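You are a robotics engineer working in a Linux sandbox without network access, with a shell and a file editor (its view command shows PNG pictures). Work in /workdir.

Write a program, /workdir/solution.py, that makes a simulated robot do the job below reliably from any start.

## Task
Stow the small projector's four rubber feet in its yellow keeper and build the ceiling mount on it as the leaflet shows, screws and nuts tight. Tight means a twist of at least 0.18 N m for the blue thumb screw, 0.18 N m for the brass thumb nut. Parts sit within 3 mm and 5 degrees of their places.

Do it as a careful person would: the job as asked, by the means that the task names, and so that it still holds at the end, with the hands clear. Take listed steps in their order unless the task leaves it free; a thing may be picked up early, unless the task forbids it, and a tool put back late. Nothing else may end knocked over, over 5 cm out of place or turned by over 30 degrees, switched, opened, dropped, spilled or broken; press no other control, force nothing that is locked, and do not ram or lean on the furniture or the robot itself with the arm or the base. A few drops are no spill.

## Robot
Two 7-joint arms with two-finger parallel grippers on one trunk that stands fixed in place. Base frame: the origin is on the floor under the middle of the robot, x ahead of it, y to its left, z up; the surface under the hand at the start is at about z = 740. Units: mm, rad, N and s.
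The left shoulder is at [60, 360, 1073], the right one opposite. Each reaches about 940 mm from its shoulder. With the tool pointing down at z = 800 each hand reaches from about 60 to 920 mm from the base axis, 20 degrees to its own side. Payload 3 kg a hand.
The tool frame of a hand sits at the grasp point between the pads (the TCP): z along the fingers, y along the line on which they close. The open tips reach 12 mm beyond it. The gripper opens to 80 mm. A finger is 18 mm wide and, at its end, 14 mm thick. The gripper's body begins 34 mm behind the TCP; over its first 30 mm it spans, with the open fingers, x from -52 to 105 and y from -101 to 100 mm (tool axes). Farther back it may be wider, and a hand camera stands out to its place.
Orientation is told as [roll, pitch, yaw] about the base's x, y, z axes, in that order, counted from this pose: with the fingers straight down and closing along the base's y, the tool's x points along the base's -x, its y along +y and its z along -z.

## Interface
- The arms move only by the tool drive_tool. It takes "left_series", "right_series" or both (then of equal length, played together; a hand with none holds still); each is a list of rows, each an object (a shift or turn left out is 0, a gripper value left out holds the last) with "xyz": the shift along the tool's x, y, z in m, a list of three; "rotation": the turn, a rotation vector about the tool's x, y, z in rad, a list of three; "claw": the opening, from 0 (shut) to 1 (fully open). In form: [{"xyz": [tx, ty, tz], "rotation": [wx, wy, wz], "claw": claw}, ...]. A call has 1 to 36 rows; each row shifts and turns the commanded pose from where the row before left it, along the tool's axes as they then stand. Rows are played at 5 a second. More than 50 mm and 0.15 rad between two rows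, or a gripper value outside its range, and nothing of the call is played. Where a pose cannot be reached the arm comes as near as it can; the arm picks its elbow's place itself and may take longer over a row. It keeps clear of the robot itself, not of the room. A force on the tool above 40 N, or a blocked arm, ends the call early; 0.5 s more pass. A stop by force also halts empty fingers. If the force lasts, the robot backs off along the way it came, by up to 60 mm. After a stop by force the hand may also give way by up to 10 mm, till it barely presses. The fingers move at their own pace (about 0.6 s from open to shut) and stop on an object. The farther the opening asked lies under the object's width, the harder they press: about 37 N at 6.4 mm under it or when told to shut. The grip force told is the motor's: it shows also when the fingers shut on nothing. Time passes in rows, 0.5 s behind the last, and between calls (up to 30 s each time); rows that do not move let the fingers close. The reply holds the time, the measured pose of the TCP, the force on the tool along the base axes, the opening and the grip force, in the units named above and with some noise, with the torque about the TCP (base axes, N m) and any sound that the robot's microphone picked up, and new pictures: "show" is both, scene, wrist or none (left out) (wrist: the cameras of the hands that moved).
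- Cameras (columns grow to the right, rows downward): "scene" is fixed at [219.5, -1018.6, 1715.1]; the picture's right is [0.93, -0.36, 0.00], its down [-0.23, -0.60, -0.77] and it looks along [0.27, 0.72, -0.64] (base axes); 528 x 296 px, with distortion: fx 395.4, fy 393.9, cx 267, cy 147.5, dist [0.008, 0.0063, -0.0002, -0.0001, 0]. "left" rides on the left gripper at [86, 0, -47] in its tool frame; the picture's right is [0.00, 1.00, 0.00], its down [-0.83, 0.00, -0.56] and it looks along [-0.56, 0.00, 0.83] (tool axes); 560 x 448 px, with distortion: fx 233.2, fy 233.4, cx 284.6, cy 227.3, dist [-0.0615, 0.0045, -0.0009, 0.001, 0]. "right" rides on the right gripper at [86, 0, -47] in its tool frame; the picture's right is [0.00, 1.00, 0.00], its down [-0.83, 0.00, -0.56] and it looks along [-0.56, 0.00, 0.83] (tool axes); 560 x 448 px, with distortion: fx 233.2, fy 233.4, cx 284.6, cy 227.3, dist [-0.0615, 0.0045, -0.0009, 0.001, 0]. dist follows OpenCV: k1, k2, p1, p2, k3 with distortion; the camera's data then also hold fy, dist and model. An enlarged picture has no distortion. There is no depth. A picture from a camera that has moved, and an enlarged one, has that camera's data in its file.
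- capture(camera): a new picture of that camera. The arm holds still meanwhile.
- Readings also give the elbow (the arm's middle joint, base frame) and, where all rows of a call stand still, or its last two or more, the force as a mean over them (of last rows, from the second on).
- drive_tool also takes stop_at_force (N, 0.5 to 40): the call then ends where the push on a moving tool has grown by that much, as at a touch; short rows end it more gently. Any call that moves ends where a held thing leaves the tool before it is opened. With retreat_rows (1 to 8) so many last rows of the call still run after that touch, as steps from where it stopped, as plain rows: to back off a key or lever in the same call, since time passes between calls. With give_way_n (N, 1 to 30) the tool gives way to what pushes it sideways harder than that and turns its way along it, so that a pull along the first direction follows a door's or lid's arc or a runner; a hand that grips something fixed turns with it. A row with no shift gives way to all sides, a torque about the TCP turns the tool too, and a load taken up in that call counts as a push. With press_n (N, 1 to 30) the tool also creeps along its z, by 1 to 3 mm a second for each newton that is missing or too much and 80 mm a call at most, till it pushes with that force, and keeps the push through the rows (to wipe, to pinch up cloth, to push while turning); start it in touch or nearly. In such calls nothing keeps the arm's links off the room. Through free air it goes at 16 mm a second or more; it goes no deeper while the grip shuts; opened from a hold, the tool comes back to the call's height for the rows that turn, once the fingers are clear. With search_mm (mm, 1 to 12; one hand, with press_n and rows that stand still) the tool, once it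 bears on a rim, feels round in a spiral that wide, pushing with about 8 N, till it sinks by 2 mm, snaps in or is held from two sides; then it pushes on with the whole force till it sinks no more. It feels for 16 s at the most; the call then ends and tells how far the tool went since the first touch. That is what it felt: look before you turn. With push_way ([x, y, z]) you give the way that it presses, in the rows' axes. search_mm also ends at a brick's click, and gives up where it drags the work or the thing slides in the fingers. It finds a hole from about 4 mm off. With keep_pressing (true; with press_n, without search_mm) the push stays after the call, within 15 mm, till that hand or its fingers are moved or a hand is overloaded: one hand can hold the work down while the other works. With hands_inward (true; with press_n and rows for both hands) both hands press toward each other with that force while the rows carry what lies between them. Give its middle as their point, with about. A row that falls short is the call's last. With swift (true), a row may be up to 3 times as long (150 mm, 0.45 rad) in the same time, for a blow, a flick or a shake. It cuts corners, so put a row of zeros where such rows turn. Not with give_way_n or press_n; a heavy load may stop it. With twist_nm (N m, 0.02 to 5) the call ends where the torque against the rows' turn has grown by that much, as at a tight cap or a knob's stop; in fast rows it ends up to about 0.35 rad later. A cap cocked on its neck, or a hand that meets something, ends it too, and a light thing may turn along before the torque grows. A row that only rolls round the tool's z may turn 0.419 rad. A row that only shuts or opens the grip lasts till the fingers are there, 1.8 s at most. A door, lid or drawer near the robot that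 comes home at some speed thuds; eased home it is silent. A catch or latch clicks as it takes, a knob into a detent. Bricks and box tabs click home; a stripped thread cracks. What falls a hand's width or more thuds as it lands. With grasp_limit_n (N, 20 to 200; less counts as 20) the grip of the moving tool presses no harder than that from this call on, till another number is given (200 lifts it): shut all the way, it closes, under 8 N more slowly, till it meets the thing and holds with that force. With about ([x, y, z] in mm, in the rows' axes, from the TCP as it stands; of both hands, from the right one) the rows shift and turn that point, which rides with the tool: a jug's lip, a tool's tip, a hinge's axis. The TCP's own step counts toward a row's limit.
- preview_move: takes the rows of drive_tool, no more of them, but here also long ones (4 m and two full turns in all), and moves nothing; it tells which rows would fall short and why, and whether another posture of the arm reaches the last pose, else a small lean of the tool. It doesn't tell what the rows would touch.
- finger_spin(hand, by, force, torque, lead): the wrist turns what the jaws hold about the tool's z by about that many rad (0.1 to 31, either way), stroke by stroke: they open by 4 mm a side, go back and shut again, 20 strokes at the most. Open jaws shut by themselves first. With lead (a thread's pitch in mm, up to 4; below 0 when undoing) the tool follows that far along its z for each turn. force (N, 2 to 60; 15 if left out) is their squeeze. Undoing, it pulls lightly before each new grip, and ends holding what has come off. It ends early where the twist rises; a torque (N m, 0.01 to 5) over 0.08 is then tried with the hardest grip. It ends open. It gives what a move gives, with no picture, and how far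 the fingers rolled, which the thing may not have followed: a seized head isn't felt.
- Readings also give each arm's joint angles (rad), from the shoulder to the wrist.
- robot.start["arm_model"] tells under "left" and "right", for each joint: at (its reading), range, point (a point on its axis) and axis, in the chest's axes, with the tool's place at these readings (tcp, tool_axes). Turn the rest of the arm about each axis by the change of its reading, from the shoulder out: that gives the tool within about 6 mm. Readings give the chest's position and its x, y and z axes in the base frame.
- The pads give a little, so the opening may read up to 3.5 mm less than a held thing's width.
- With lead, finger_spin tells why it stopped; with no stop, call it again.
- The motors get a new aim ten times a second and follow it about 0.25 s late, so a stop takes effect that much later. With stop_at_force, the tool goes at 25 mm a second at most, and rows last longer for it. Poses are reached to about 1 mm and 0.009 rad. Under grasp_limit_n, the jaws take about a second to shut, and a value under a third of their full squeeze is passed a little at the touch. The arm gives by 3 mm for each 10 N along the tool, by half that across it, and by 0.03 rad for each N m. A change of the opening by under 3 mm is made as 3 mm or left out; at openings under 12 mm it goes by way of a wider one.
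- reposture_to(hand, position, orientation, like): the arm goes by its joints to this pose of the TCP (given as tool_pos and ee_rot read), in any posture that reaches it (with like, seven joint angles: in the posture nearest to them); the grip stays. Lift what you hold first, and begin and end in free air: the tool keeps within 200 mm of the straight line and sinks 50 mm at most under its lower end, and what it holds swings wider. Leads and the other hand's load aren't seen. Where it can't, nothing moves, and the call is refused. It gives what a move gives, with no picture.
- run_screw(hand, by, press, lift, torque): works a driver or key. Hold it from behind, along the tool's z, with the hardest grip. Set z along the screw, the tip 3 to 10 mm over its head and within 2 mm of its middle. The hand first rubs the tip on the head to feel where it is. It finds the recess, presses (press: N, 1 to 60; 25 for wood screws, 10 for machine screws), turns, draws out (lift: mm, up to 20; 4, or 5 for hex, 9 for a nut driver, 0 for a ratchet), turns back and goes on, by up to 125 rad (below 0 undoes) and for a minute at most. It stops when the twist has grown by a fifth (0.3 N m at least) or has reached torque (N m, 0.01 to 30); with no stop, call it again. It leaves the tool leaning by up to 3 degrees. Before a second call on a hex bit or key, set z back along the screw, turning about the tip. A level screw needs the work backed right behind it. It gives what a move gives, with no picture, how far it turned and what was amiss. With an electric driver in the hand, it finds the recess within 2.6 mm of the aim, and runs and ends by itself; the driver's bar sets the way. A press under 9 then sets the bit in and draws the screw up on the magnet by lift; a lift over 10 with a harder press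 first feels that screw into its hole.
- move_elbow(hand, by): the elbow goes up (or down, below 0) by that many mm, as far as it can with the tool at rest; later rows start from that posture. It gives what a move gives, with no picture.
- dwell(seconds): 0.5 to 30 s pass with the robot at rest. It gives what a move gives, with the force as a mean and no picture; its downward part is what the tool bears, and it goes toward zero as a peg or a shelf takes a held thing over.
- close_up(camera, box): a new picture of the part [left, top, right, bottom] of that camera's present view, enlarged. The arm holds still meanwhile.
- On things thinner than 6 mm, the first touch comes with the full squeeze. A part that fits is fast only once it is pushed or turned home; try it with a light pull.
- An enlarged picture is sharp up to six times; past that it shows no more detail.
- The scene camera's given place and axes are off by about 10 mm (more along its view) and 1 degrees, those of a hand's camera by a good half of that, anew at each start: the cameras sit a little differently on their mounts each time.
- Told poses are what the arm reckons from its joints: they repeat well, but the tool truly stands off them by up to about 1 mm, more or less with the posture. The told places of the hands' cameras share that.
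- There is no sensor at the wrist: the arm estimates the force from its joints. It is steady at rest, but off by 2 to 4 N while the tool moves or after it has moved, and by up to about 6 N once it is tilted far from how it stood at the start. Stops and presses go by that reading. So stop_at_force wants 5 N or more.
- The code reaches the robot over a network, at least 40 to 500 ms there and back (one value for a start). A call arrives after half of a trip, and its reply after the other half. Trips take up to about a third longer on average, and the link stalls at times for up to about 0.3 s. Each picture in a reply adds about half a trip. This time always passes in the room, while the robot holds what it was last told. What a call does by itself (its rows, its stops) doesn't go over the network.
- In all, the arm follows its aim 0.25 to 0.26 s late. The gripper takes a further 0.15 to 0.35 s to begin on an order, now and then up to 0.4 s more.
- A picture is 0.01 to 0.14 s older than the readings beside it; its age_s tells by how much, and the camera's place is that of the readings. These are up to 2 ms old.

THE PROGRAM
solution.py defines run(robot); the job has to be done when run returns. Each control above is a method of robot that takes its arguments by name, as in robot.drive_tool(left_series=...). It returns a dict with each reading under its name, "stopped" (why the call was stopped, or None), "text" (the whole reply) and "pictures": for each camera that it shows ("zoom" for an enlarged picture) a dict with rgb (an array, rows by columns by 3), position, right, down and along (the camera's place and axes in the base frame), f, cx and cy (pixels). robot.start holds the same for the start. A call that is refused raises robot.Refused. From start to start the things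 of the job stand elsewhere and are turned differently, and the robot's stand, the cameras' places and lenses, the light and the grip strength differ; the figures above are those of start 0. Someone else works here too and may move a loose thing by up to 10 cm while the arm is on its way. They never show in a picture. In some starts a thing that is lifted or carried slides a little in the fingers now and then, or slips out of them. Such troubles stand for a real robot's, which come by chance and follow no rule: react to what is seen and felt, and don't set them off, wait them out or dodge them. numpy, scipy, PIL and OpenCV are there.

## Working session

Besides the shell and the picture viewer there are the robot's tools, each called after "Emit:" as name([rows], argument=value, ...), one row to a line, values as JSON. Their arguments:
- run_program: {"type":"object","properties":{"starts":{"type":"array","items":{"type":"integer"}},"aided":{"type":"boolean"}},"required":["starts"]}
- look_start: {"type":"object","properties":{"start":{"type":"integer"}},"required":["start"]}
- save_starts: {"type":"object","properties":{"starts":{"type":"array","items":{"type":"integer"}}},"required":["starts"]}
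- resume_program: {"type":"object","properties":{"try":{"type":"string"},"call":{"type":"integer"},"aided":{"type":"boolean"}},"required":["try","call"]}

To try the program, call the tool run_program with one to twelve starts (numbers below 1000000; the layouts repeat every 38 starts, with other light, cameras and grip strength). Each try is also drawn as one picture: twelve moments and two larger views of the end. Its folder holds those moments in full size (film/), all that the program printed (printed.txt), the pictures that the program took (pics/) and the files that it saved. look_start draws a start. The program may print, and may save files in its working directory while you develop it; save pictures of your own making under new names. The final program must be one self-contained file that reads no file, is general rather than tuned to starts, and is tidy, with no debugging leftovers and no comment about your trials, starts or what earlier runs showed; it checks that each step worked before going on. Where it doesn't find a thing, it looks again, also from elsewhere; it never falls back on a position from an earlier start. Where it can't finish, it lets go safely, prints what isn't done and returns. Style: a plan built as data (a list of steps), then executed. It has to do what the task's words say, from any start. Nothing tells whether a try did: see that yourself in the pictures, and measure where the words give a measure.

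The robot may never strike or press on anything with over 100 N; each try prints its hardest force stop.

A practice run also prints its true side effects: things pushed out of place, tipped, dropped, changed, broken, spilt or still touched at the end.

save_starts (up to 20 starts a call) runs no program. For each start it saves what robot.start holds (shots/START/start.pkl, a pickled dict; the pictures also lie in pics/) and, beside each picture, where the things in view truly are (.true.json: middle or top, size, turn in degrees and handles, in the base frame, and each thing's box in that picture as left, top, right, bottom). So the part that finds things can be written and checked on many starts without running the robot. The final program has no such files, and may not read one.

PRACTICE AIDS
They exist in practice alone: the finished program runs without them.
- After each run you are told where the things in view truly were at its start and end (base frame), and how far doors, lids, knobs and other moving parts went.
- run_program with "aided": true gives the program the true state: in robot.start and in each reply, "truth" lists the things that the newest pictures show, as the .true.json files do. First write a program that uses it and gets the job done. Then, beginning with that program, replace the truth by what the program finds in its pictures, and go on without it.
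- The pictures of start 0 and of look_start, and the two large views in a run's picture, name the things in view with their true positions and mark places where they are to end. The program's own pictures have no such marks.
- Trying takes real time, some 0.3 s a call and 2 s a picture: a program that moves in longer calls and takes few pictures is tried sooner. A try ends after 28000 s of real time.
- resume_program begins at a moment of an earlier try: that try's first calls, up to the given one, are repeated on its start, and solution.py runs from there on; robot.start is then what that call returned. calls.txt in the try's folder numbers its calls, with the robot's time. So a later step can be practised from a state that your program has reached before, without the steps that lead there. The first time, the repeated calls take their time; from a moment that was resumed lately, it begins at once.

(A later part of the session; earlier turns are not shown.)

```bash
cd /workdir; cat src/k_work.py
```

```text
# -------------------------------------------------------------------------------------------------- work

TIGHT = 0.18  # N m, for screws and nuts alike
STROKE = 1.25  # how far the wrist rolls at a time to turn them
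PATIENCE = 24  # how many moves and searches one step may take


class Worker(Scout):
    """Carries out the steps of a plan: picks, puts, presses and screws, and checks each result."""

    def __init__(self, robot, seats):
        super().__init__(robot)
        self.seats = seats
        self.finished = set()  # the steps without a seat that are done
        self.tries = Counter()
        self.sunk = Counter()  # how far the part in each seat has been screwed down

    def is_done(self, step):
        if not step.seat:
            return step in self.finished
        thing = self.scene.anchor(step.seat)
        return bool(thing) and (thing.fast or {'place': True, 'align': thing.aligned}.get(step.action, False))

    def execute(self, plan):
        """Work on the first step that is not done, thinking it over after each setback, until none is left."""
        lost, trouble = None, 'there is no headway'
        while step := next((step for step in plan if not self.is_done(step)), None):
            if not self.tries[step]:
                self.planner.shunned.clear()
            elif self.tries[step] >= PATIENCE:
                raise Setback(trouble)
            self.tries[step] += 1
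            try:
                if lost:
                    self.refind(lost)
                    lost = None
                elif getattr(self, step.action)(step):
                    self.finished.add(step)
            except Setback as setback:
                lost, trouble = self.dropped() or setback.thing, str(setback)

    @property
    def held(self):
        return [hand.load for hand in self.hands if hand.load]

    def dropped(self):
        """The thing that has left the jaws unasked, if one has."""
        for hand in self.hands:
            if hand.load:
                hand.call('dwell', seconds=1.0)
                if hand.empty:
                    thing, hand.load = hand.load, None
                    return thing

    def withdraw(self):
        """Put down what is held and take both hands out of the way."""
        for _ in range(3):
            with suppress(Setback):
                self.dropped()
                if self.held:
                    self.perform(self.planner.choose(self.held, None))
        for hand in self.hands:
            with suppress(Setback):
                self.follow_path(hand, hand.home)

    # the actions of the plan; those without a seat tell when they have finished

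    def find_things(self, step):
        self.survey(stray=40 * (self.tries[step] > 1))
        return True

    def draw_near(self, step):
        """Drag the projector if some of the work on it would be out of reach."""
        stretch = self.planner.stretch
        enough = max(stretch(self.scene.projector.pose) - 20, EASY_REACH + 12)
        if self.held:
            return self.perform(self.planner.choose(self.held, None))
        if stretch(self.scene.projector.pose) < EASY_REACH + 20 or self.tries[step] > PATIENCE / 2:
            return True
        try:
            move = self.planner.drag(lambda pose: stretch(pose) < enough)
        except Blocked:
            return True
        self.perform(move)

    def gather(self, step):
        """Fetch the parts that the assembly would put out of reach later on."""
        scene = self.scene
        later = sum((seat.kind.shape.solids.moved(scene.projector.pose @ seat.pose) for seat in self.seats
                     if seat.kind not in (POST, PIN)), scene.solids(*scene.loose()))
        for thing in scene.loose():
            thing.remote = thing.remote or not (thing in scene.riders() or self.planner.can_grip(thing, later))
        parts = self.held or [thing for thing in scene.loose() if thing.remote]
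        if not parts or self.tries[step] > PATIENCE / 2:
            return True
        try:
            move = self.planner.set_aside(parts, Solids(), far=not self.held)
        except Blocked:
            return True
        self.perform(move)

    def place(self, step):
        """Take a part one leg of its way to a seat, or make room for that."""
        scene, seat = self.scene, step.seat
        if not scene.loose(seat.kind):
            self.search(seat.kind)
        intruders = [thing for thing in scene.intruders(seat) if thing not in self.held]
        parts = self.held or intruders or scene.loose(seat.kind)
        if not parts:
            self.tries[step] += PATIENCE // 3
            raise Setback(f'no {seat.kind.name} is to be found')
        if not self.held and parts[0].kind is seat.kind and scene.sits(parts[0], seat):
            parts[0].seat = seat
        elif parts[0].kind is not seat.kind or len(intruders + self.held) > 1 or any(hand.askew for hand in self.hands):
            self.perform(self.planner.set_aside(parts, Solids()))
        else:
            try:
                move = self.planner.choose(parts, seat)
            except Blocked:
                move = self.way_out(parts, lambda thing: self.planner.choose([thing], seat))
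            self.perform(move, seat)

    def press(self, step):
        self.work_on(step, self.planner.along_axis, self.press_home)

    def align(self, step):
        self.work_on(step, self.planner.across_leg, self.centre_arm)

    def tighten(self, step):
        self.work_on(step, self.planner.along_axis, self.screw_down)

    def inspect(self, _):
        """Look the assembly over from all round, for the parts that nothing holds down."""
        scene = self.scene
        views = self.circle_round(apply(scene.projector.pose, [0, -30, 120]), 110, (280,), 5)
        if not self.refit(scene.projector, views, 4.0, LEVEL):
            raise Lost(scene.projector)
        for thing in scene.all(FOOT) + scene.all(POST) + scene.all(PIN):
            seen = self.refit(thing, views, 5.0, LYING)
            if seen is False or seen and not scene.sits(thing, thing.seat):
                if thing.kind is POST:  # it cannot go back in past the pin
                    scene.all(PIN)[0].seat = None
                raise Lost(thing, 'has left its place')
        return True

    # picking and putting

    def way_out(self, things, need):
        """A move that may end a blockage; where there is none, a loose thing is looked at anew."""
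        if self.held:
            return self.planner.choose(self.held, None)
        try:
            return self.planner.make_room(things, need)
        except Blocked:
            if things[0].seat:
                raise
            raise Lost(things[0], 'cannot be got at') from None

    def perform(self, move, seat=None):
        """Carry out a pull, or a transfer to a stop or into a seat."""
        if isinstance(move, Pull):
            with self.planner.trying(move.poses[0] @ move.grip.tool):
                return self.pull(move)
        if not move.hand.load:
            with self.planner.trying(move.source @ move.grip.tool):
                self.pick(move)
        with self.planner.trying(move.site.pose @ move.grip.tool):
            self.travel(move.hand, self.planner.outlook(move, move.hand.hold))
            if move.final:
                self.install(move, seat)
            else:
                self.put_down(move)

    def hover_over(self, hand, pose, grip):
        self.travel(hand, self.planner.hover(hand, pose @ grip.tool))
        hand.grip = grip
        hand.jaws(grip.opening)

    def close_in(self, hand, tool, thing):
        """Bring the open jaws straight on to a tool pose round a thing."""
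        lowest = (carried(tool[None], finger_balls(hand.gap))[0] @ [0, 0, 1, -1]).min()
        tool = shift(z=max(0, self.scene.table + 1.2 - lowest)) @ tool
        self.planner.require_room(hand, tool, thing)
        stopped = hand.move(tool @ shift(z=-26), step=8, stop_at_force=11) or hand.move(tool, step=5, stop_at_force=7)
        if stopped and apart(hand.pose, tool)[0] > 2.5:
            hand.move(tool @ shift(z=-HOVER))
            raise Lost(thing, 'or something else was in the way of the fingers')

    def grasp(self, hand, pose, thing):
        self.close_in(hand, pose @ hand.grip.tool, thing)
        hand.jaws(0)
        if not hand.fits:
            self.release(hand)
            raise Lost(thing, 'was not between the jaws as planned')

    def release(self, hand):
        hand.load = None
        hand.jaws(max(hand.grip.opening, hand.gap + 6))
        self.back_off(hand)

    def back_off(self, hand):
        hand.move(hand.pose @ shift(z=-HOVER), step=18, rest=1)

    def pick(self, transfer):
        thing, hand, grip = transfer[:3]
        thing.pose = transfer.source
        self.hover_over(hand, thing.pose, grip)
        self.sight(hand, thing, 7.0)
        self.grasp(hand, thing.pose, thing)
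        start = hand.pose
        hand.load, hand.hold = thing, inverse(start) @ thing.pose
        hand.hold[1, 3] = inverse(grip.tool)[1, 3]
        thing.remote = thing.aligned = thing.fast = False
        if hand.move(frame(self.planner.lift(thing)) @ start, step=5, rest=1, stop_at_force=32 if thing.kind is FOOT else 14):
            hand.call('dwell', seconds=1.0)
            if not hand.empty:
                hand.move(start, step=3, stop_at_force=25)
                self.release(hand)
            raise Lost(thing, 'could not be lifted')
        self.measure_hold(hand)

    def lower(self, hand, site):
        """Take the load along the site's way until it touches or is a little beyond; tells whether it has touched."""
        def tool(height):
            return frame(-height * site.way) @ site.pose @ inverse(hand.hold)

        stopped = hand.move(tool(site.depth + 8), tool(site.depth + 3), step=8, stop_at_force=11)
        if stopped:
            raise Setback(f'the {hand.side} arm was stopped: {stopped}')
        return hand.move(tool(-2.0), step=2.0, stop_at_force=7)

    def put_down(self, transfer):
        thing, hand = transfer[:2]
        spot, projector = transfer.site.pose[:3, 3], self.scene.projector
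        if spot[2] > self.scene.table + DECK - 5 and self.refit(projector, [hand.look(spot, 150)], 4.0, LEVEL) is False:
            raise Lost(projector)
        self.measure_hold(hand)
        self.lower(hand, transfer.site)
        self.release(hand)
        self.sight(hand, thing, 16.0)

    def install(self, transfer, seat):
        """Put the load into its seat, as far as it goes without turning or hard pressing."""
        thing, hand = transfer[:2]
        variant = inverse(self.scene.site(seat).pose) @ transfer.site.pose
        site = self.measure_site(hand, seat)
        short = seat.tight + seat.slide
        site = site._replace(pose=frame(-short * site.way) @ site.pose @ variant, depth=seat.depth - short)
        self.measure_hold(hand)
        if hand.askew:
            raise Setback(f'the {thing.kind.name} has twisted in the jaws')
        self.planner.require_room(hand, site.pose @ inverse(hand.hold), thing)

        def left():
            return (site.pose[:3, 3] - thing.pose[:3, 3]) @ site.way

        try:
            if not self.lower(hand, site):
                self.measure_projector(hand, site.marks[:1])
            elif left() > seat.slack and not hand.empty:
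                hand.press(site.way, 10, search_mm=3)
            if left() > seat.slack:
                raise Setback(f'the {thing.kind.name} did not go in')
        except Setback:
            hand.move(frame(min(left() - site.depth - 12, 0) * site.way) @ hand.pose, step=6)
            raise
        self.release(hand)
        self.sunk[seat] = 0.0
        self.measure_seated(hand, thing, seat)

    def pull(self, pull):
        """Drag the projector by one of its sockets."""
        hand, grip, poses = pull
        projector = self.scene.projector
        self.hover_over(hand, projector.pose, grip)
        self.measure_projector(hand, [apply(projector.pose, grip.tool[:3, 3])])
        self.grasp(hand, projector.pose, projector)
        hold = inverse(poses[0]) @ hand.pose
        hand.drag([pose @ hold for pose in poses[1:]])
        self.scene.place(projector, poses[-1] @ inverse(poses[0]) @ projector.pose)
        self.release(hand)
        self.locate_projector()

    # fastening

    def work_on(self, step, access, means):
        """Work on a seated part by some means, or make room for that."""
        thing = self.scene.anchor(step.seat)
        try:
            hand, grip, pose = access(thing)
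        except Blocked:
            return self.perform(self.way_out([thing], access))
        with self.planner.trying(pose @ grip.tool):
            means(hand, grip, pose, thing)

    def press_home(self, hand, grip, pose, thing):
        """Press on a part's top with the shut fingertips."""
        if hand.pose[2, 2] > -0.999 or np.linalg.norm((hand.pose - pose)[:2, 3]) > 10 or self.planner.shunned:
            self.hover_over(hand, pose, grip)
            self.measure_seated(hand, thing, thing.seat)
        top = thing.solids.bounds()[1][:, 2].max()
        above = frame(np.r_[self.scene.site(thing.seat).pose[:2, 3], top + TIP + 5], hand.pose[:3, :3])
        hand.jaws(0)
        hand.move(above, step=20)
        hand.press(-Z, 30)
        thing.fast = hand.reading('ft_force')[2] > 26 and hand.pose[2, 3] > above[2, 3] - 15
        hand.move(above @ shift(z=-HOVER), step=15, rest=1)
        hand.jaws(grip.opening)
        self.measure_seated(hand, thing, thing.seat)

    def centre_arm(self, hand, grip, pose, screw):
        """Pinch an arm's leg where it belongs, so that its end drops round the spacer's step if it has ridden up."""
        arm = self.scene.anchor(screw.seat.clamps)
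        self.hover_over(hand, pose, grip)
        self.measure_projector(hand, [screw.pose[:3, 3]])
        self.grasp(hand, self.scene.projector.pose @ arm.seat.pose, arm)
        self.release(hand)
        if self.offset_under(hand, arm, screw) > 1.8 and len(self.planner.shunned) < 2:
            raise Setback('the mount arm does not lie flat on its spacer')
        screw.aligned = True

    def screw_down(self, hand, grip, pose, thing):
        """Turn a part stroke by stroke with the hardest grip, until the twist that it bears is measured to be enough."""
        seat, grip = thing.seat, grip._replace(tool=grip.tool @ turn(Z, -STROKE / 2))
        self.hover_over(hand, pose, grip)
        self.measure_seated(hand, thing, seat)
        self.close_in(hand, frame(thing.pose[:3, 3], pose[:3, :3]) @ grip.tool, thing)
        lead, idle, twists = seat.pitch * STROKE / (2 * np.pi), [], []
        try:
            for depth in self.sunk[seat] + lead * np.arange(1, seat.tight / lead + 14):
                readings = 6 if twists else 1  # once the twist seems to rise, it is read often
                feed = lead * (depth < seat.tight) / readings
                twists += [hand.roll(thing, STROKE / readings, True, feed) for _ in range(readings)]
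                idle.append(hand.roll(thing, -STROKE, False))
                if np.mean(twists[-readings:]) - np.mean(idle + [0]) < 0.7 * TIGHT:
                    self.sunk[seat], twists = depth, []
                elif len(twists) > 12 and np.mean(twists[-12:]) - np.mean(idle) >= TIGHT:
                    thing.fast = self.sunk[seat] > seat.tight - 1.5
                    break
            if twists and not thing.fast:
                for angle in (STROKE, -STROKE) * 4:
                    hand.roll(thing, angle, shut=angle < 0)
                self.sunk[seat], thing.aligned = self.sunk[seat] - 4 * lead, False
                raise Setback(f'the {thing.kind.name} jammed')
        finally:
            hand.jaws(grip.opening)
            self.back_off(hand)
        self.measure_seated(hand, thing, seat)
```

```bash
cd /workdir; cat src/e_hand.py src/h_planner.py
```

```text
# ------------------------------------------------------------------------------------------------- hands

class Setback(Exception):
    """A step did not go as planned and has to be thought over."""

    thing = None  # what has to be looked for anew


class Blocked(Setback):
    """No clear way was found; nothing has moved."""


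class Lost(Setback):
    """A thing is not where it was thought to be."""

    def __init__(self, thing, text='is not seen where it should be'):
        super().__init__(f'the {thing.kind.name} {text}')
        self.thing = thing


def camera_pose(picture):
    left, _, right = np.linalg.svd(np.array([picture['right'], picture['down'], picture['along']]).T)
    return frame(picture['position'], left @ right)


class Hand:
    """One arm with its gripper and camera."""

    def __init__(self, robot, side, readings):
        self.robot, self.side, self.readings = robot, side, readings
        self.arm = Arm(readings['arm_model'][side], frame(readings['chest position'], np.array(readings['chest axes']).T))
        picture = readings['pictures'][side]
        self.mount = inverse(self.pose) @ camera_pose(picture)
        self.wide = View(picture, np.eye(4))
        self.bulge = picture['dist'][0]
        found = hues(picture['rgb']).reshape(-1, 3)
        self.wood = np.median(found[(found[:, 0] - found[:, 1] > 0.45) & (found[:, 2] > 3.9)], 0)
        self.aim = self.pose  # where the next rows are taken to start
        self.load = self.grip = self.hold = None  # the thing in the jaws, how it was taken and its pose in the tool
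        outward = 1 if side == 'left' else -1
        self.home = self.arm.posture(frame([380, 470 * outward, 1100], DOWN))

    def reading(self, name):
        return np.array(self.readings[f'{self.side}_{name}'], float)

    @property
    def pose(self):
        return frame(self.reading('tool_pos'), Rotation.from_euler('xyz', self.reading('ee_rot')).as_matrix() @ DOWN)

    @property
    def joints(self):
        return self.reading('joint angles')

    @property
    def gap(self):
        return float(self.reading('finger_gap'))

    @property
    def empty(self):
        return self.gap < 1.2

    @property
    def fits(self):
        """Whether the shut jaws are as wide as the grip should make them."""
        return abs(self.gap - self.grip.width + 1) < 3.5

    @property
    def askew(self):
        return bool(self.load) and not self.fits

    def call(self, control, **arguments):
        try:
            reply = getattr(self.robot, control)(**arguments)
        except self.robot.Refused as refusal:
            raise Blocked(f'{control} was refused: {refusal}') from None
        self.readings.update(reply)
        if control == 'reposture_to' or reply.get('stopped') or 'press_n' in arguments:
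            self.aim = self.pose
        if self.load:
            self.load.pose = self.pose @ self.hold
        return reply

    def play(self, rows, **options):
        """Play rows; tells why they were stopped, if they were."""
        for k in range(0, len(rows), 36):
            stopped = self.call('drive_tool', **{f'{self.side}_series': rows[k:k + 36]}, **options)['stopped']
            if stopped:
                return stopped

    def steer(self, poses, step=40.0, rest=0, **options):
        """Lead the aim through the poses in straight lines, step mm to the row, then stand still for some rows."""
        rows, here = [], self.aim
        for pose in poses:
            first = here
            distance, angle = apart(first, pose)
            count = max(1, int(np.ceil(max(distance / step, angle / 0.13))))
            for k in range(1, count + 1):
                there = between(first, pose, k / count)
                twist, here = to_twist(inverse(here) @ there), there
                rows.append({'xyz': (twist[:3] / 1000).tolist(), 'rotation': twist[3:].tolist()})
        self.aim = here
        return self.play(rows + [{'xyz': [0, 0, 0]}] * rest, **options)

    def move(self, *poses, **options):
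        """Go through the poses; tells why the hand has not arrived, if it hasn't."""
        self.aim = between(self.aim, self.pose, 0.6)
        stopped = self.steer(poses, **options)
        if apart(self.aim, self.pose)[0] > 6:
            self.steer([self.pose], step=4, rest=1)
            return stopped or 'it fell short'
        return stopped

    def drag(self, poses):
        """Pull something heavy through the poses. The arm lags, so it aims beyond the last one and then eases off."""
        if not self.steer(poses, step=5, rest=2):
            self.steer([frame(poses[-1][:3, 3] - self.pose[:3, 3]) @ poses[-1]], step=4, rest=2)
        self.steer([self.pose], step=4, rest=2)

    def reposture(self, joints):
        """Go to a posture by the joints; the last bit to a nearly stretched one has to be driven in a line."""
        pose = self.arm.tool(joints)
        if joints[3] < 0.86:
            inward = unit(self.arm.shoulder - apply(self.arm.links(joints)[3], self.arm.wrist))
            found, cost = self.arm.postures(frame([15 * inward]) @ pose, joints, 2.0)
            if not np.isfinite(cost[0]):
                raise Blocked(f'the {self.side} arm cannot stretch so far')
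            self.reposture(found[0])
            stopped = self.move(pose, step=8, rest=1)
        else:
            angles = Rotation.from_matrix(pose[:3, :3] @ DOWN).as_euler('xyz')
            stopped = self.call('reposture_to', hand=self.side, position=pose[:3, 3].tolist(), orientation=angles.tolist(),
                                like=joints.tolist())['stopped']
        if stopped:
            raise Setback(f'the {self.side} arm was stopped: {stopped}')

    def jaws(self, gap, **options):
        self.play([{'claw': float(np.clip(gap / 80, 0, 1))}], **options)

    def press(self, way, force, **options):
        """Creep along a direction until the tool pushes with a force."""
        self.play([{'xyz': [0, 0, 0]}] * 8, press_n=force, push_way=(way @ self.pose[:3, :3]).tolist(), **options)

    def roll(self, thing, angle, shut, feed=0.0):
        """Shut the jaws on a thing or open them, roll about z and feed along it; gives the twist read at the end."""
        count = int(np.ceil(abs(angle) / 0.419))
        jaws = [{'claw': 0 if shut else self.grip.opening / 80}] * (shut != self.fits)
        if self.play(jaws + [{'xyz': [0, 0, feed / count / 1000], 'rotation': [0, 0, angle / count]}] * count) or shut != self.fits:
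            raise Lost(thing, 'could not be turned')
        self.aim = self.aim @ shift(z=feed) @ turn(Z, angle)
        return -self.reading('ft_torque') @ self.pose[:3, 2]

    def zoom(self, box):
        picture = self.call('close_up', camera=self.side, box=[int(round(v)) for v in box])['pictures']['zoom']
        return View(picture, self.pose @ self.mount, hand_solids(self.gap).moved(self.pose), self.wood)

    def panorama(self):
        """Enlarged views of all that the camera sees beyond the fingers."""
        tile = self.wide.size / 3
        return [self.zoom(np.r_[corner * tile, (corner + 1) * tile]) for corner in np.indices((3, 2)).reshape(2, -1).T]

    def look(self, point, radius):
        """An enlarged view of a ball in the room, or None where the camera does not face it."""
        local, lens = apply(inverse(self.pose @ self.mount), point), self.wide
        slope = local[:2] / max(local[2], 1.0)
        middle = lens.centre + lens.focal * slope * (1 + self.bulge * min(slope @ slope, 3))
        if not lens.inside(middle, 0):
            return None
        half = lens.size / 2 * np.clip(2 * radius * lens.focal / local[2] / lens.size[1], 1 / 6, 1)
        middle = np.clip(middle, half, lens.size - half)
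        return self.zoom(np.r_[middle - half, middle + half])


# ----------------------------------------------------------------------------------------------- planner

HOVER, LIFT = 70.0, 30.0
EASY_REACH = 765.0  # how far from its shoulder, seen from above, a hand still works well upright
OUTPOSTS = [(x, y, 0) for x, y in SOCKETS] + [(0, -165, 0)]  # where on the projector it has to: the sockets, and before the pin
TRAIL = 92.0  # the radius at which the projector's friction on the table acts
DIRECT, STAGED, AWKWARD = range(3)  # routes in one go, by way of stops, and beginning with a spare grip
Transfer = namedtuple('Transfer', 'thing hand grip source site final')
Pull = namedtuple('Pull', 'hand grip poses')


def cheapest_route(costs, to_site):
    """The total cost and the legs (from, to, choice) of the best route, given the cost of each choice at each node.

    Node 0 is the start. The route ends at node 1 if that is a site, else at any other node.
    """
    to_go = np.full(len(costs), np.inf)
    to_go[1:2 if to_site else None] = 0.0
    for _ in range(3 * to_site):
        to_go[2:] = (costs[2:] + (costs + to_go[:, None]).min(0)).min(1) + 3.0
    total, node, legs = (costs[0] + costs + to_go[:, None]).min(), 0, []
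    while np.isfinite(total) and to_go[node] > 0:
        legs.append((node, *np.unravel_index((costs[node] + costs + to_go[:, None]).argmin(), costs.shape)))
        node = legs[-1][1]
    return total, legs


class Planner:
    """Finds grips, stops on the way and paths that are within reach and clear of the scene."""

    def __init__(self, scene, hands):
        self.scene, self.hands = scene, hands
        self.shunned = []  # tool poses with which something went wrong

    @contextmanager
    def trying(self, tool):
        try:
            yield
        except Setback:
            self.shunned.append(tool)
            raise

    # grips and routes

    def chances(self, grips, poses, solids, roll=0.7):
        """The cost (hands x poses x grips) of having the jaws round a thing at each of some poses."""
        tools = (poses[:, None] @ np.array([grip.tool for grip in grips])).reshape(-1, 4, 4)
        lean, rolled = np.arccos(np.clip(-tools[:, 2, 2], -1, 1)), np.abs(tools[:, 2, 1])
        cost = np.tile([grip.cost for grip in grips], len(poses)) + 0.6 * lean ** 2 + 4 * rolled ** 2
        for tool in self.shunned:
            cost += 1.5 * np.exp(-(((tools - tool)[:, :3] / [0.9, 0.9, 0.9, 40]) ** 2).sum((1, 2)))
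        opened, shut = np.array([[finger_balls(grip.opening), finger_balls(grip.width)] for grip in grips]).swapaxes(0, 1)
        live = np.flatnonzero((lean < 1.62) & (rolled < roll))
        for spheres, least, easy in ((PALM[::9], 4, 4), (PALM, 4, 16), (opened, 0.7, 3), (shut, 0.7, 2)):
            room = solids.room(carried(tools[live], spheres if spheres.ndim == 2 else spheres[live % len(spheres)]), easy)
            cost[live] += 1.5 * ((easy - room) / easy) ** 2
            live = live[room >= least]
        costs = np.full((2, len(tools)), np.inf)
        for k, hand in enumerate(self.hands if len(live) else []):
            joints, strain = hand.arm.postures(tools[live])
            reached = np.isfinite(strain)
            room = solids.room(hand.arm.balls(joints[reached]), 10)
            costs[k, live[reached]] = np.where(room >= 10, cost[live[reached]] + strain[reached], np.inf)
        return costs.reshape(2, len(poses), -1)

    def can_grip(self, thing, solids):
        kind = thing.kind
        return any(np.isfinite(self.chances(grips, thing.pose @ kind.turns, solids)).any() for grips in (kind.grips, kind.spares))

    def stops(self, kind, solids, on_projector):
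        """Poses where a thing can be set down, to be gripped anew or to be out of the way."""
        scene = self.scene
        free = scene.free[scene.free[:, 2] > 0.8 * kind.radius]
        spots = np.c_[free[:, :2], np.full(len(free), scene.table + 15)]
        room = Solids(solids.poses[1:], solids.sizes[1:]).distance(spots)
        merit = np.minimum(room, 110 + kind.radius) - 0.08 * np.hypot(spots[:, 0] - 520, spots[:, 1])
        places = []
        while len(places) < 7 and merit.max(initial=-np.inf) > -np.inf:
            best = spots[merit.argmax()]
            merit[np.linalg.norm(spots - best, axis=1) < 90] = -np.inf
            places += [(shift(best[0], best[1], scene.table), kind.rests)]
        if on_projector and kind in (NUT, SPACER, FOOT, POST, DISC):
            tops = [(0, 0, PLATEAU)] + [(x, y, DECK) for x, y in ((-45, 86), (0, 86), (45, 86), (-110, 0), (110, 0)) if kind.round]
            places += [(scene.projector.pose @ shift(*top), kind.rests[:1]) for top in tops]
        found = []
        for place, rests in places:
            for rest in rests:
                count = 1 if kind.round and abs(rest[2, 2]) > 0.99 else 6 if kind is DISC else 12
                found += [place @ turn(Z, k * np.pi / 6) @ rest for k in range(count)]
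        found = np.reshape(found, (-1, 4, 4))
        return found[solids.room(carried(shift(z=7) @ found, kind.balls), 6) >= 6]

    def choose(self, things, seat, keep_off=Solids()):
        """The best way to begin bringing one of the things to a seat (or just elsewhere, without one)."""
        site, found = seat and self.scene.site(seat), []
        for effort, enough in [(DIRECT, 0), (STAGED, 6), (AWKWARD, 12)][not seat:]:
            for thing in things:
                if min([cost for cost, _ in found], default=np.inf) > enough:
                    found += self.route(thing, site, effort, keep_off)
        if not found:
            raise Blocked(f'no way is found to move the {things[0].kind.name}')
        return min(found, key=lambda way: way[0])[1]

    def route(self, thing, site, effort, keep_off):
        """The cost and the first leg of the best route from a thing's pose to the site."""
        kind, solids = thing.kind, self.scene.solids(thing)
        holder = next((hand for hand in self.hands if hand.load is thing), None)
        poses, extra = [pose @ kind.turns for pose in [thing.pose] + ([site.pose] if site else [])], []
        if holder:
            extra = [holder.grip._replace(tool=inverse(holder.hold))]
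        elif effort == AWKWARD:
            cost = self.chances(kind.spares, poses[0], solids).min((0, 1))
            extra = [kind.spares[k] for k in np.argsort(cost)[:min(30, np.isfinite(cost).sum())]]
        grips = kind.grips + extra
        costs = [self.chances(grips, each, solids) for each in poses]
        if holder:
            costs[0][:] = np.inf
            costs[0][self.hands.index(holder), 0, -1] = 0
        if site:
            costs[1][..., [grip.spare for grip in grips]] = np.inf
        if not all(np.isfinite(each).any() for each in costs):
            return []
        stops = [] if effort == DIRECT else self.stops(kind, solids + keep_off, bool(site))
        if len(stops):
            stops = stops[:, None] @ kind.turns[::2 if kind.round else 1]
            poses += list(stops)
            costs += np.split(self.chances(grips, stops.reshape(-1, 4, 4), solids, 0.4 if kind.round else 0.7), len(stops), 1)
        covered = solids.room(carried(frame(np.outer([0.3, 0.6, 1], LIFT * Z)) @ thing.pose, kind.balls), 0).min() < -1
< truncated lines 301-319 >
...]

    def flaw(self, transfer, held):
        """Which end of a transfer (0 or 1) the hand cannot come up to, if any."""
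        end = 0
        with suppress(Blocked):
            if not held:
                self.hover(transfer.hand, transfer.source @ transfer.grip.tool, transfer.thing, transfer.grip.opening)
            end = 1
            self.hover(transfer.hand, transfer.site.pose @ transfer.grip.tool, transfer.thing, transfer.grip.opening)
            self.outlook(transfer, inverse(transfer.grip.tool), quick=True)
            return None
        return end

    def in_place(self, thing, grips, poses, roll=0):
        """The best hand, grip and pose for working on a seated thing; the hand can roll on by so many poses each way."""
        costs = self.chances(grips, poses, self.scene.solids(thing))
        costs = np.max([np.roll(costs, k, 1) for k in range(-roll, roll + 1)], 0)
        costs += np.array([np.linalg.norm(hand.pose[:3, 3] - thing.middle) / 600 for hand in self.hands])[:, None, None]
        if not np.isfinite(costs.min()):
            raise Blocked(f'the {thing.kind.name} cannot be reached from above')
        k, variant, g = np.unravel_index(costs.argmin(), costs.shape)
        return self.hands[k], grips[g], poses[variant]

    def along_axis(self, thing):
        poses = frame(self.scene.site(thing.seat).pose[:3, 3]) @ SPINS
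        return self.in_place(thing, [grip for grip in thing.kind.grips if grip.square], poses, 3 * bool(thing.seat.pitch))

    def across_leg(self, screw):
        arm = self.scene.anchor(screw.seat.clamps)
        pose = self.scene.site(arm.seat).pose
        return self.in_place(arm, LEG_GRIPS[np.sign(apply(inverse(pose), screw.middle)[1])], pose[None])

    # making room

    def make_room(self, things, need, deep=True):
        """A transfer or a pull that leads towards need(thing) no longer being blocked for one of the things."""
        scene = self.scene

        def possible(thing, without, pose=None):
            with scene.supposing([other for other in without if other is not thing], pose), suppress(Blocked):
                return bool(need(thing))
            return False

        movable = scene.loose()
        for thing in things:
            near = [other for other in scene.loose() if other is not thing
                    and (thing.gap_to(other) < 170 or other in scene.riders())]
            if near and possible(thing, near):
                for other in sorted(near, key=thing.gap_to, reverse=True):
                    if len(near) > 1 and possible(thing, [each for each in near if each is not other]):
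                        near.remove(other)
                with suppress(Blocked):
                    return self.set_aside(near, Solids(), deep)
                movable = [other for other in movable if other not in near]
        if not deep or any(possible(thing, movable) for thing in things):
            raise Blocked(f'the {things[0].kind.name} is hemmed in')
        return self.drag(lambda pose: any(possible(thing, movable, pose) for thing in things))

    def set_aside(self, things, keep_off, deep=True, far=False):
        """A move towards having one of the things elsewhere: deep allows clearing others away, far even a pull."""
        try:
            return self.choose(things, None, keep_off)
        except Blocked:
            if not deep:
                raise
        return self.make_room(things, lambda thing: self.choose([thing], None, keep_off), deep=far)

    def stretch(self, pose):
        """How far the hands have to reach for the work on the projector if it has this pose."""
        shoulders = np.array([hand.arm.shoulder for hand in self.hands])
        return np.linalg.norm((apply(pose, OUTPOSTS)[:, None] - shoulders)[..., :2], axis=-1).min(1).max()

    def pulls(self):
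        """Straight pulls on a socket: each with its cost, the socket, the projector's poses and the loose things in its way."""
        scene, start = self.scene, self.scene.projector.pose
        others = [thing for thing in scene.things if thing is not scene.projector and thing not in scene.riders()]
        for k, socket in enumerate(np.c_[SOCKETS, np.zeros(4)]):
            for angle in rad(np.arange(-100, 101, 20)):
                step, poses = 10 * rotation(Z, angle) @ unit(start[:3, :3] @ socket), [start]
                for _ in range(18):
                    lever, pivot = poses[-1][:3, :3] @ socket, apply(poses[-1], socket)
                    spin = np.cross(lever, step)[2] / (TRAIL ** 2 + lever @ lever)
                    poses.append(frame(pivot + step) @ turn(Z, spin) @ frame(-pivot) @ poses[-1])
                flanks = carried(np.array(poses), FLANKS)
                gaps = np.array([thing.solids.room(flanks, 10) for thing in others])
                hit = np.maximum.accumulate(gaps < gaps[:, :1] - 1.5, axis=1)
                for n in range(2, len(poses), 2):
                    swept = [thing for thing, flag in zip(others, hit[:, n]) if flag]
                    if not all(thing.kind.grips for thing in swept) or not scene.over_table(flanks[n], 10).all():
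                        break
                    strain = max(self.stretch(poses[n]) - EASY_REACH, 0) / 12
                    yield n / 10 + len(swept) + 3 * apart(start, poses[n])[1] + strain, k, poses[:n + 1], swept

    def drag(self, good):
        """The next move towards having the projector at a pose that is good, if need be by a zigzag of pulls."""
        start = self.scene.projector.pose
        with suppress(Blocked):
            return self.drag_once(good)
        if any(good(shift(-back) @ start) for back in (70, 140)):
            for gain in (50, 30, 12):
                with suppress(Blocked):
                    return self.drag_once(lambda pose: pose[0, 3] < start[0, 3] - gain)
        raise Blocked('no way is found to make room')

    def drag_once(self, good):
        """A pull that leaves the projector at a pose that is good, or a move that clears the way for it."""
        scene, stuck = self.scene, []
        for _, socket, poses, swept in sorted(self.pulls(), key=lambda pull: pull[0]):
            if any(set(things) <= set(swept) for things in stuck) or not good(poses[-1]):
                continue
            costs = 0
            for pose in poses[0], poses[-1]:
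                with scene.supposing(swept, pose):
                    costs = costs + self.chances(SOCKET_GRIPS[socket], pose[None], scene.solids())[:, 0]
            for k, g in zip(*np.unravel_index(np.argsort(costs, axis=None)[:8], costs.shape)):
                hand, grip = self.hands[k], SOCKET_GRIPS[socket][g]
                if not np.isfinite(costs[k, g]) or self.follow(
                        hand, hand.arm.posture(poses[0] @ grip.tool), [pose @ grip.tool for pose in poses]) is None:
                    continue
                if not swept:
                    return Pull(hand, grip, poses)
                with suppress(Blocked):
                    return self.set_aside(swept, sum((PROJECTOR.shape.solids.moved(pose) for pose in poses[::-4]), Solids()))
                stuck.append(swept)
                break
        raise Blocked('no single pull will do')

    # paths

    def room(self, hand, joints, solids, gap, load=None, most=30.0):
        """The narrowest gap to the scene for each posture of an arm, with a load (kind and hold) if it has one."""
        tools = hand.arm.tool(joints)
        spheres = [carried(tools, np.vstack([PALM, finger_balls(gap)])), hand.arm.balls(joints)]
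        if load:
            spheres.append(carried(tools @ load[1], load[0].balls))
        return solids.room(np.hstack(spheres), most)

    def require_room(self, hand, tool, thing):
        """Make sure that the hand, as it is, can go on to a tool pose and touches nothing there but the thing."""
        joints = self.follow(hand, hand.joints, [tool])
        if joints is None or self.room(hand, joints, self.scene.solids(thing), hand.gap)[0] < -0.8:
            raise Blocked(f'there is no room for the hand at the {thing.kind.name}')

    def lift(self, thing):
        """The straight move that gets a thing clear of what it lies on or sticks in."""
        ways = LIFT * np.array([Z, 2 * Z] + [2 * thing.pose[:3, 2]] * (thing.kind is PIN and thing in self.scene.riders()))
        return ways[self.scene.solids(thing).room(carried(frame(ways) @ thing.pose, thing.kind.balls), 5).argmax()]

    def follow(self, hand, joints, poses):
        """Postures near the given one for some poses, or None where one is out of reach."""
        found, cost = hand.arm.postures(np.array(poses), joints, 2.0)
        return found if np.isfinite(cost).all() and np.abs(found - joints).max() < 1.3 else None

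    def paths(self, hand, goal):
        """Lists of postures, the simplest first, that lead the hand to the goal posture with room to spare."""
        solids = self.scene.solids(hand.load) + self.scene.unknown
        load = hand.load and (hand.load.kind, hand.hold)
        start = hand.joints
        ends = self.room(hand, np.array([start, goal]), solids, hand.gap, load)

        def raised(joints, height):
            pose = hand.arm.tool(joints)
            rise = self.scene.table + height - pose[2, 3]
            if rise < 25:
                return []
            inward = unit((hand.arm.shoulder - pose[:3, 3]) * [1, 1, 0])
            found, cost = hand.arm.postures(frame(rise * Z + inward * [[0], [0.3 * rise], [rise]]) @ pose, joints, 1.0)
            return list(found[np.isfinite(cost)][:1])

        def ways():
            yield []
            for height in (170, 250, 340):
                up, down = raised(start, height), raised(goal, height)
                yield from (down, up, up + down)
            middle = np.r_[hand.home[:6], (start[6] + goal[6]) / 2]
            for between_them in (raised((start + goal) / 2, 400), [middle], [np.r_[middle[:6], start[6]], middle]):
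                yield up + between_them + down

        narrow = []
        for way in ways():
            way = self.subdivided(hand, [start] + way + [goal])
            joints = np.vstack([np.linspace(a, b, 2 + int(np.abs(b - a).max() / 0.04)) for a, b in zip(way, way[1:])])
            places = hand.arm.tool(joints)[:, :3, 3]
            wanted = np.minimum(25, np.minimum(ends[0] - 1 + 0.25 * np.linalg.norm(places - places[0], axis=1),
                                               ends[1] - 1 + 0.25 * np.linalg.norm(places - places[-1], axis=1)))
            room = self.room(hand, joints, solids, hand.gap, load)
            if (room >= wanted).all():
                yield way[1:]
            elif (room >= np.minimum(wanted, 5)).all():
                narrow.append(way[1:])
        yield from narrow

    def subdivided(self, hand, way):
        """The same path with more postures where the tool would stray far from a straight line."""
        if len(way) > 2:
            return self.subdivided(hand, way[:2]) + self.subdivided(hand, way[1:])[1:]
        places = hand.arm.tool(np.linspace(*way, 9))[:, :3, 3]
        stray = np.linalg.norm(places - np.linspace(places[0], places[-1], 9), axis=1).max()
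        if stray < 150 and places[:, 2].min() > places[[0, -1], 2].min() - 35 and np.abs(way[1] - way[0]).max() < 2.6:
            return way
        return self.subdivided(hand, [way[0], (way[0] + way[1]) / 2, way[1]])

    def hover(self, hand, tool, thing=None, opening=0.0):
        """The posture from which the hand goes straight on to a tool pose; with a thing, that line has to be clear."""
        way = self.follow(hand, hand.arm.posture(tool), [tool @ shift(z=-back) for back in np.linspace(HOVER, 10, 5)])
        if way is None or thing and self.room(hand, way, self.scene.solids(thing), opening).min() < 0.5:
            raise Blocked('no clear way down')
        return way[0]

    def outlook(self, transfer, hold, quick=False):
        """A posture near the transfer's site from which the camera sees its marks and the hand goes straight on."""
        thing, hand, site, gap = transfer.thing, transfer.hand, transfer.site, transfer.grip.width
        solids = self.scene.solids(thing)
        first = frame(-(site.depth + 8) * site.way) @ site.pose @ inverse(hold)
        offsets = [(up, back, side) for up in (15, 40, 70) for back in (0, 50, 100) for side in (0, 50, 100)]
        poses = np.array([shift(z=up) @ first @ shift(x=-side, z=-back) for up, back, side in offsets])
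        found, cost = hand.arm.postures(poses, hand.arm.posture(site.pose @ inverse(hold)), 1.0)
        cost = cost + np.linalg.norm(poses[:, :3, 3] - first[:3, 3], axis=1) / 40
        for mark in [] if quick else site.marks:
            ring = np.c_[circle(*mark[:2], 8)[::9], np.full(8, mark[2])]
            for k in np.flatnonzero(np.isfinite(cost)):
                camera = poses[k] @ hand.mount
                hiding = hand_solids(gap).moved(poses[k]) + thing.kind.shape.solids.moved(poses[k] @ hold)
                local = apply(inverse(camera), ring)
                seen = (hiding + solids.near(camera[:3, 3], 250)).hits(camera[:3, 3], ring) > 0.9
                cost[k] += 15 * (1 - (seen & (np.abs(local[:, :2]) < local[:, 2:] * [0.95, 0.75]).all(1)).mean())
        for k in np.argsort(cost)[:np.isfinite(cost).sum()]:
            way = self.follow(hand, found[k], [between(poses[k], first, share) for share in (0, 0.25, 0.5, 0.75, 1)])
            if way is not None and (self.room(hand, way, solids, gap, (thing.kind, hold)) > [8, 4, 3, 2, 0]).all():
                return found[k]
        raise Blocked('no clear way in')

    def viewpoints(self, hand, point, distances, count, avoid):
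        """Postures, as unlike as can be, from which the hand's camera faces a point."""
        options = [(yaw, pitch, back) for yaw in range(-180, 180, 30) for pitch in (10, 35, 55) for back in distances]
        facing = frame(axes=DOWN @ hand.mount[:3, :3])
        level = np.arccos(hand.mount[2, 2])
        cameras = np.array([frame(point) @ turn(Z, rad(yaw)) @ turn(Y, level - rad(pitch)) @ facing @ shift(z=-back)
                            for yaw, pitch, back in options])
        joints, cost = hand.arm.postures(cameras @ inverse(hand.mount))
        solids = self.scene.solids(hand.load)
        usable = (cost < 2.5) & (self.room(hand, joints, solids + self.scene.unknown + avoid, 80) > 12)
        hidden = [solids.hits(camera[:3, 3], point[None] + 10 * Z)[0] < 0.9 for camera in cameras]
        traits = np.c_[cameras[:, :3, :3].reshape(-1, 9), np.array(options)[:, 2] / 110]
        merit, cost, chosen = np.where(usable, 9 - cost, -np.inf), np.where(usable, 0.2 * cost + hidden, 0), []
        while len(chosen) < min(count, usable.sum()):
            chosen.append((merit - cost).argmax())
            merit = np.minimum(merit, np.linalg.norm(traits - traits[chosen[-1]], axis=1))
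            merit[chosen[-1]] = -np.inf
        return [joints[k] for k in sorted(chosen, key=lambda k: joints[k, 6])]
```

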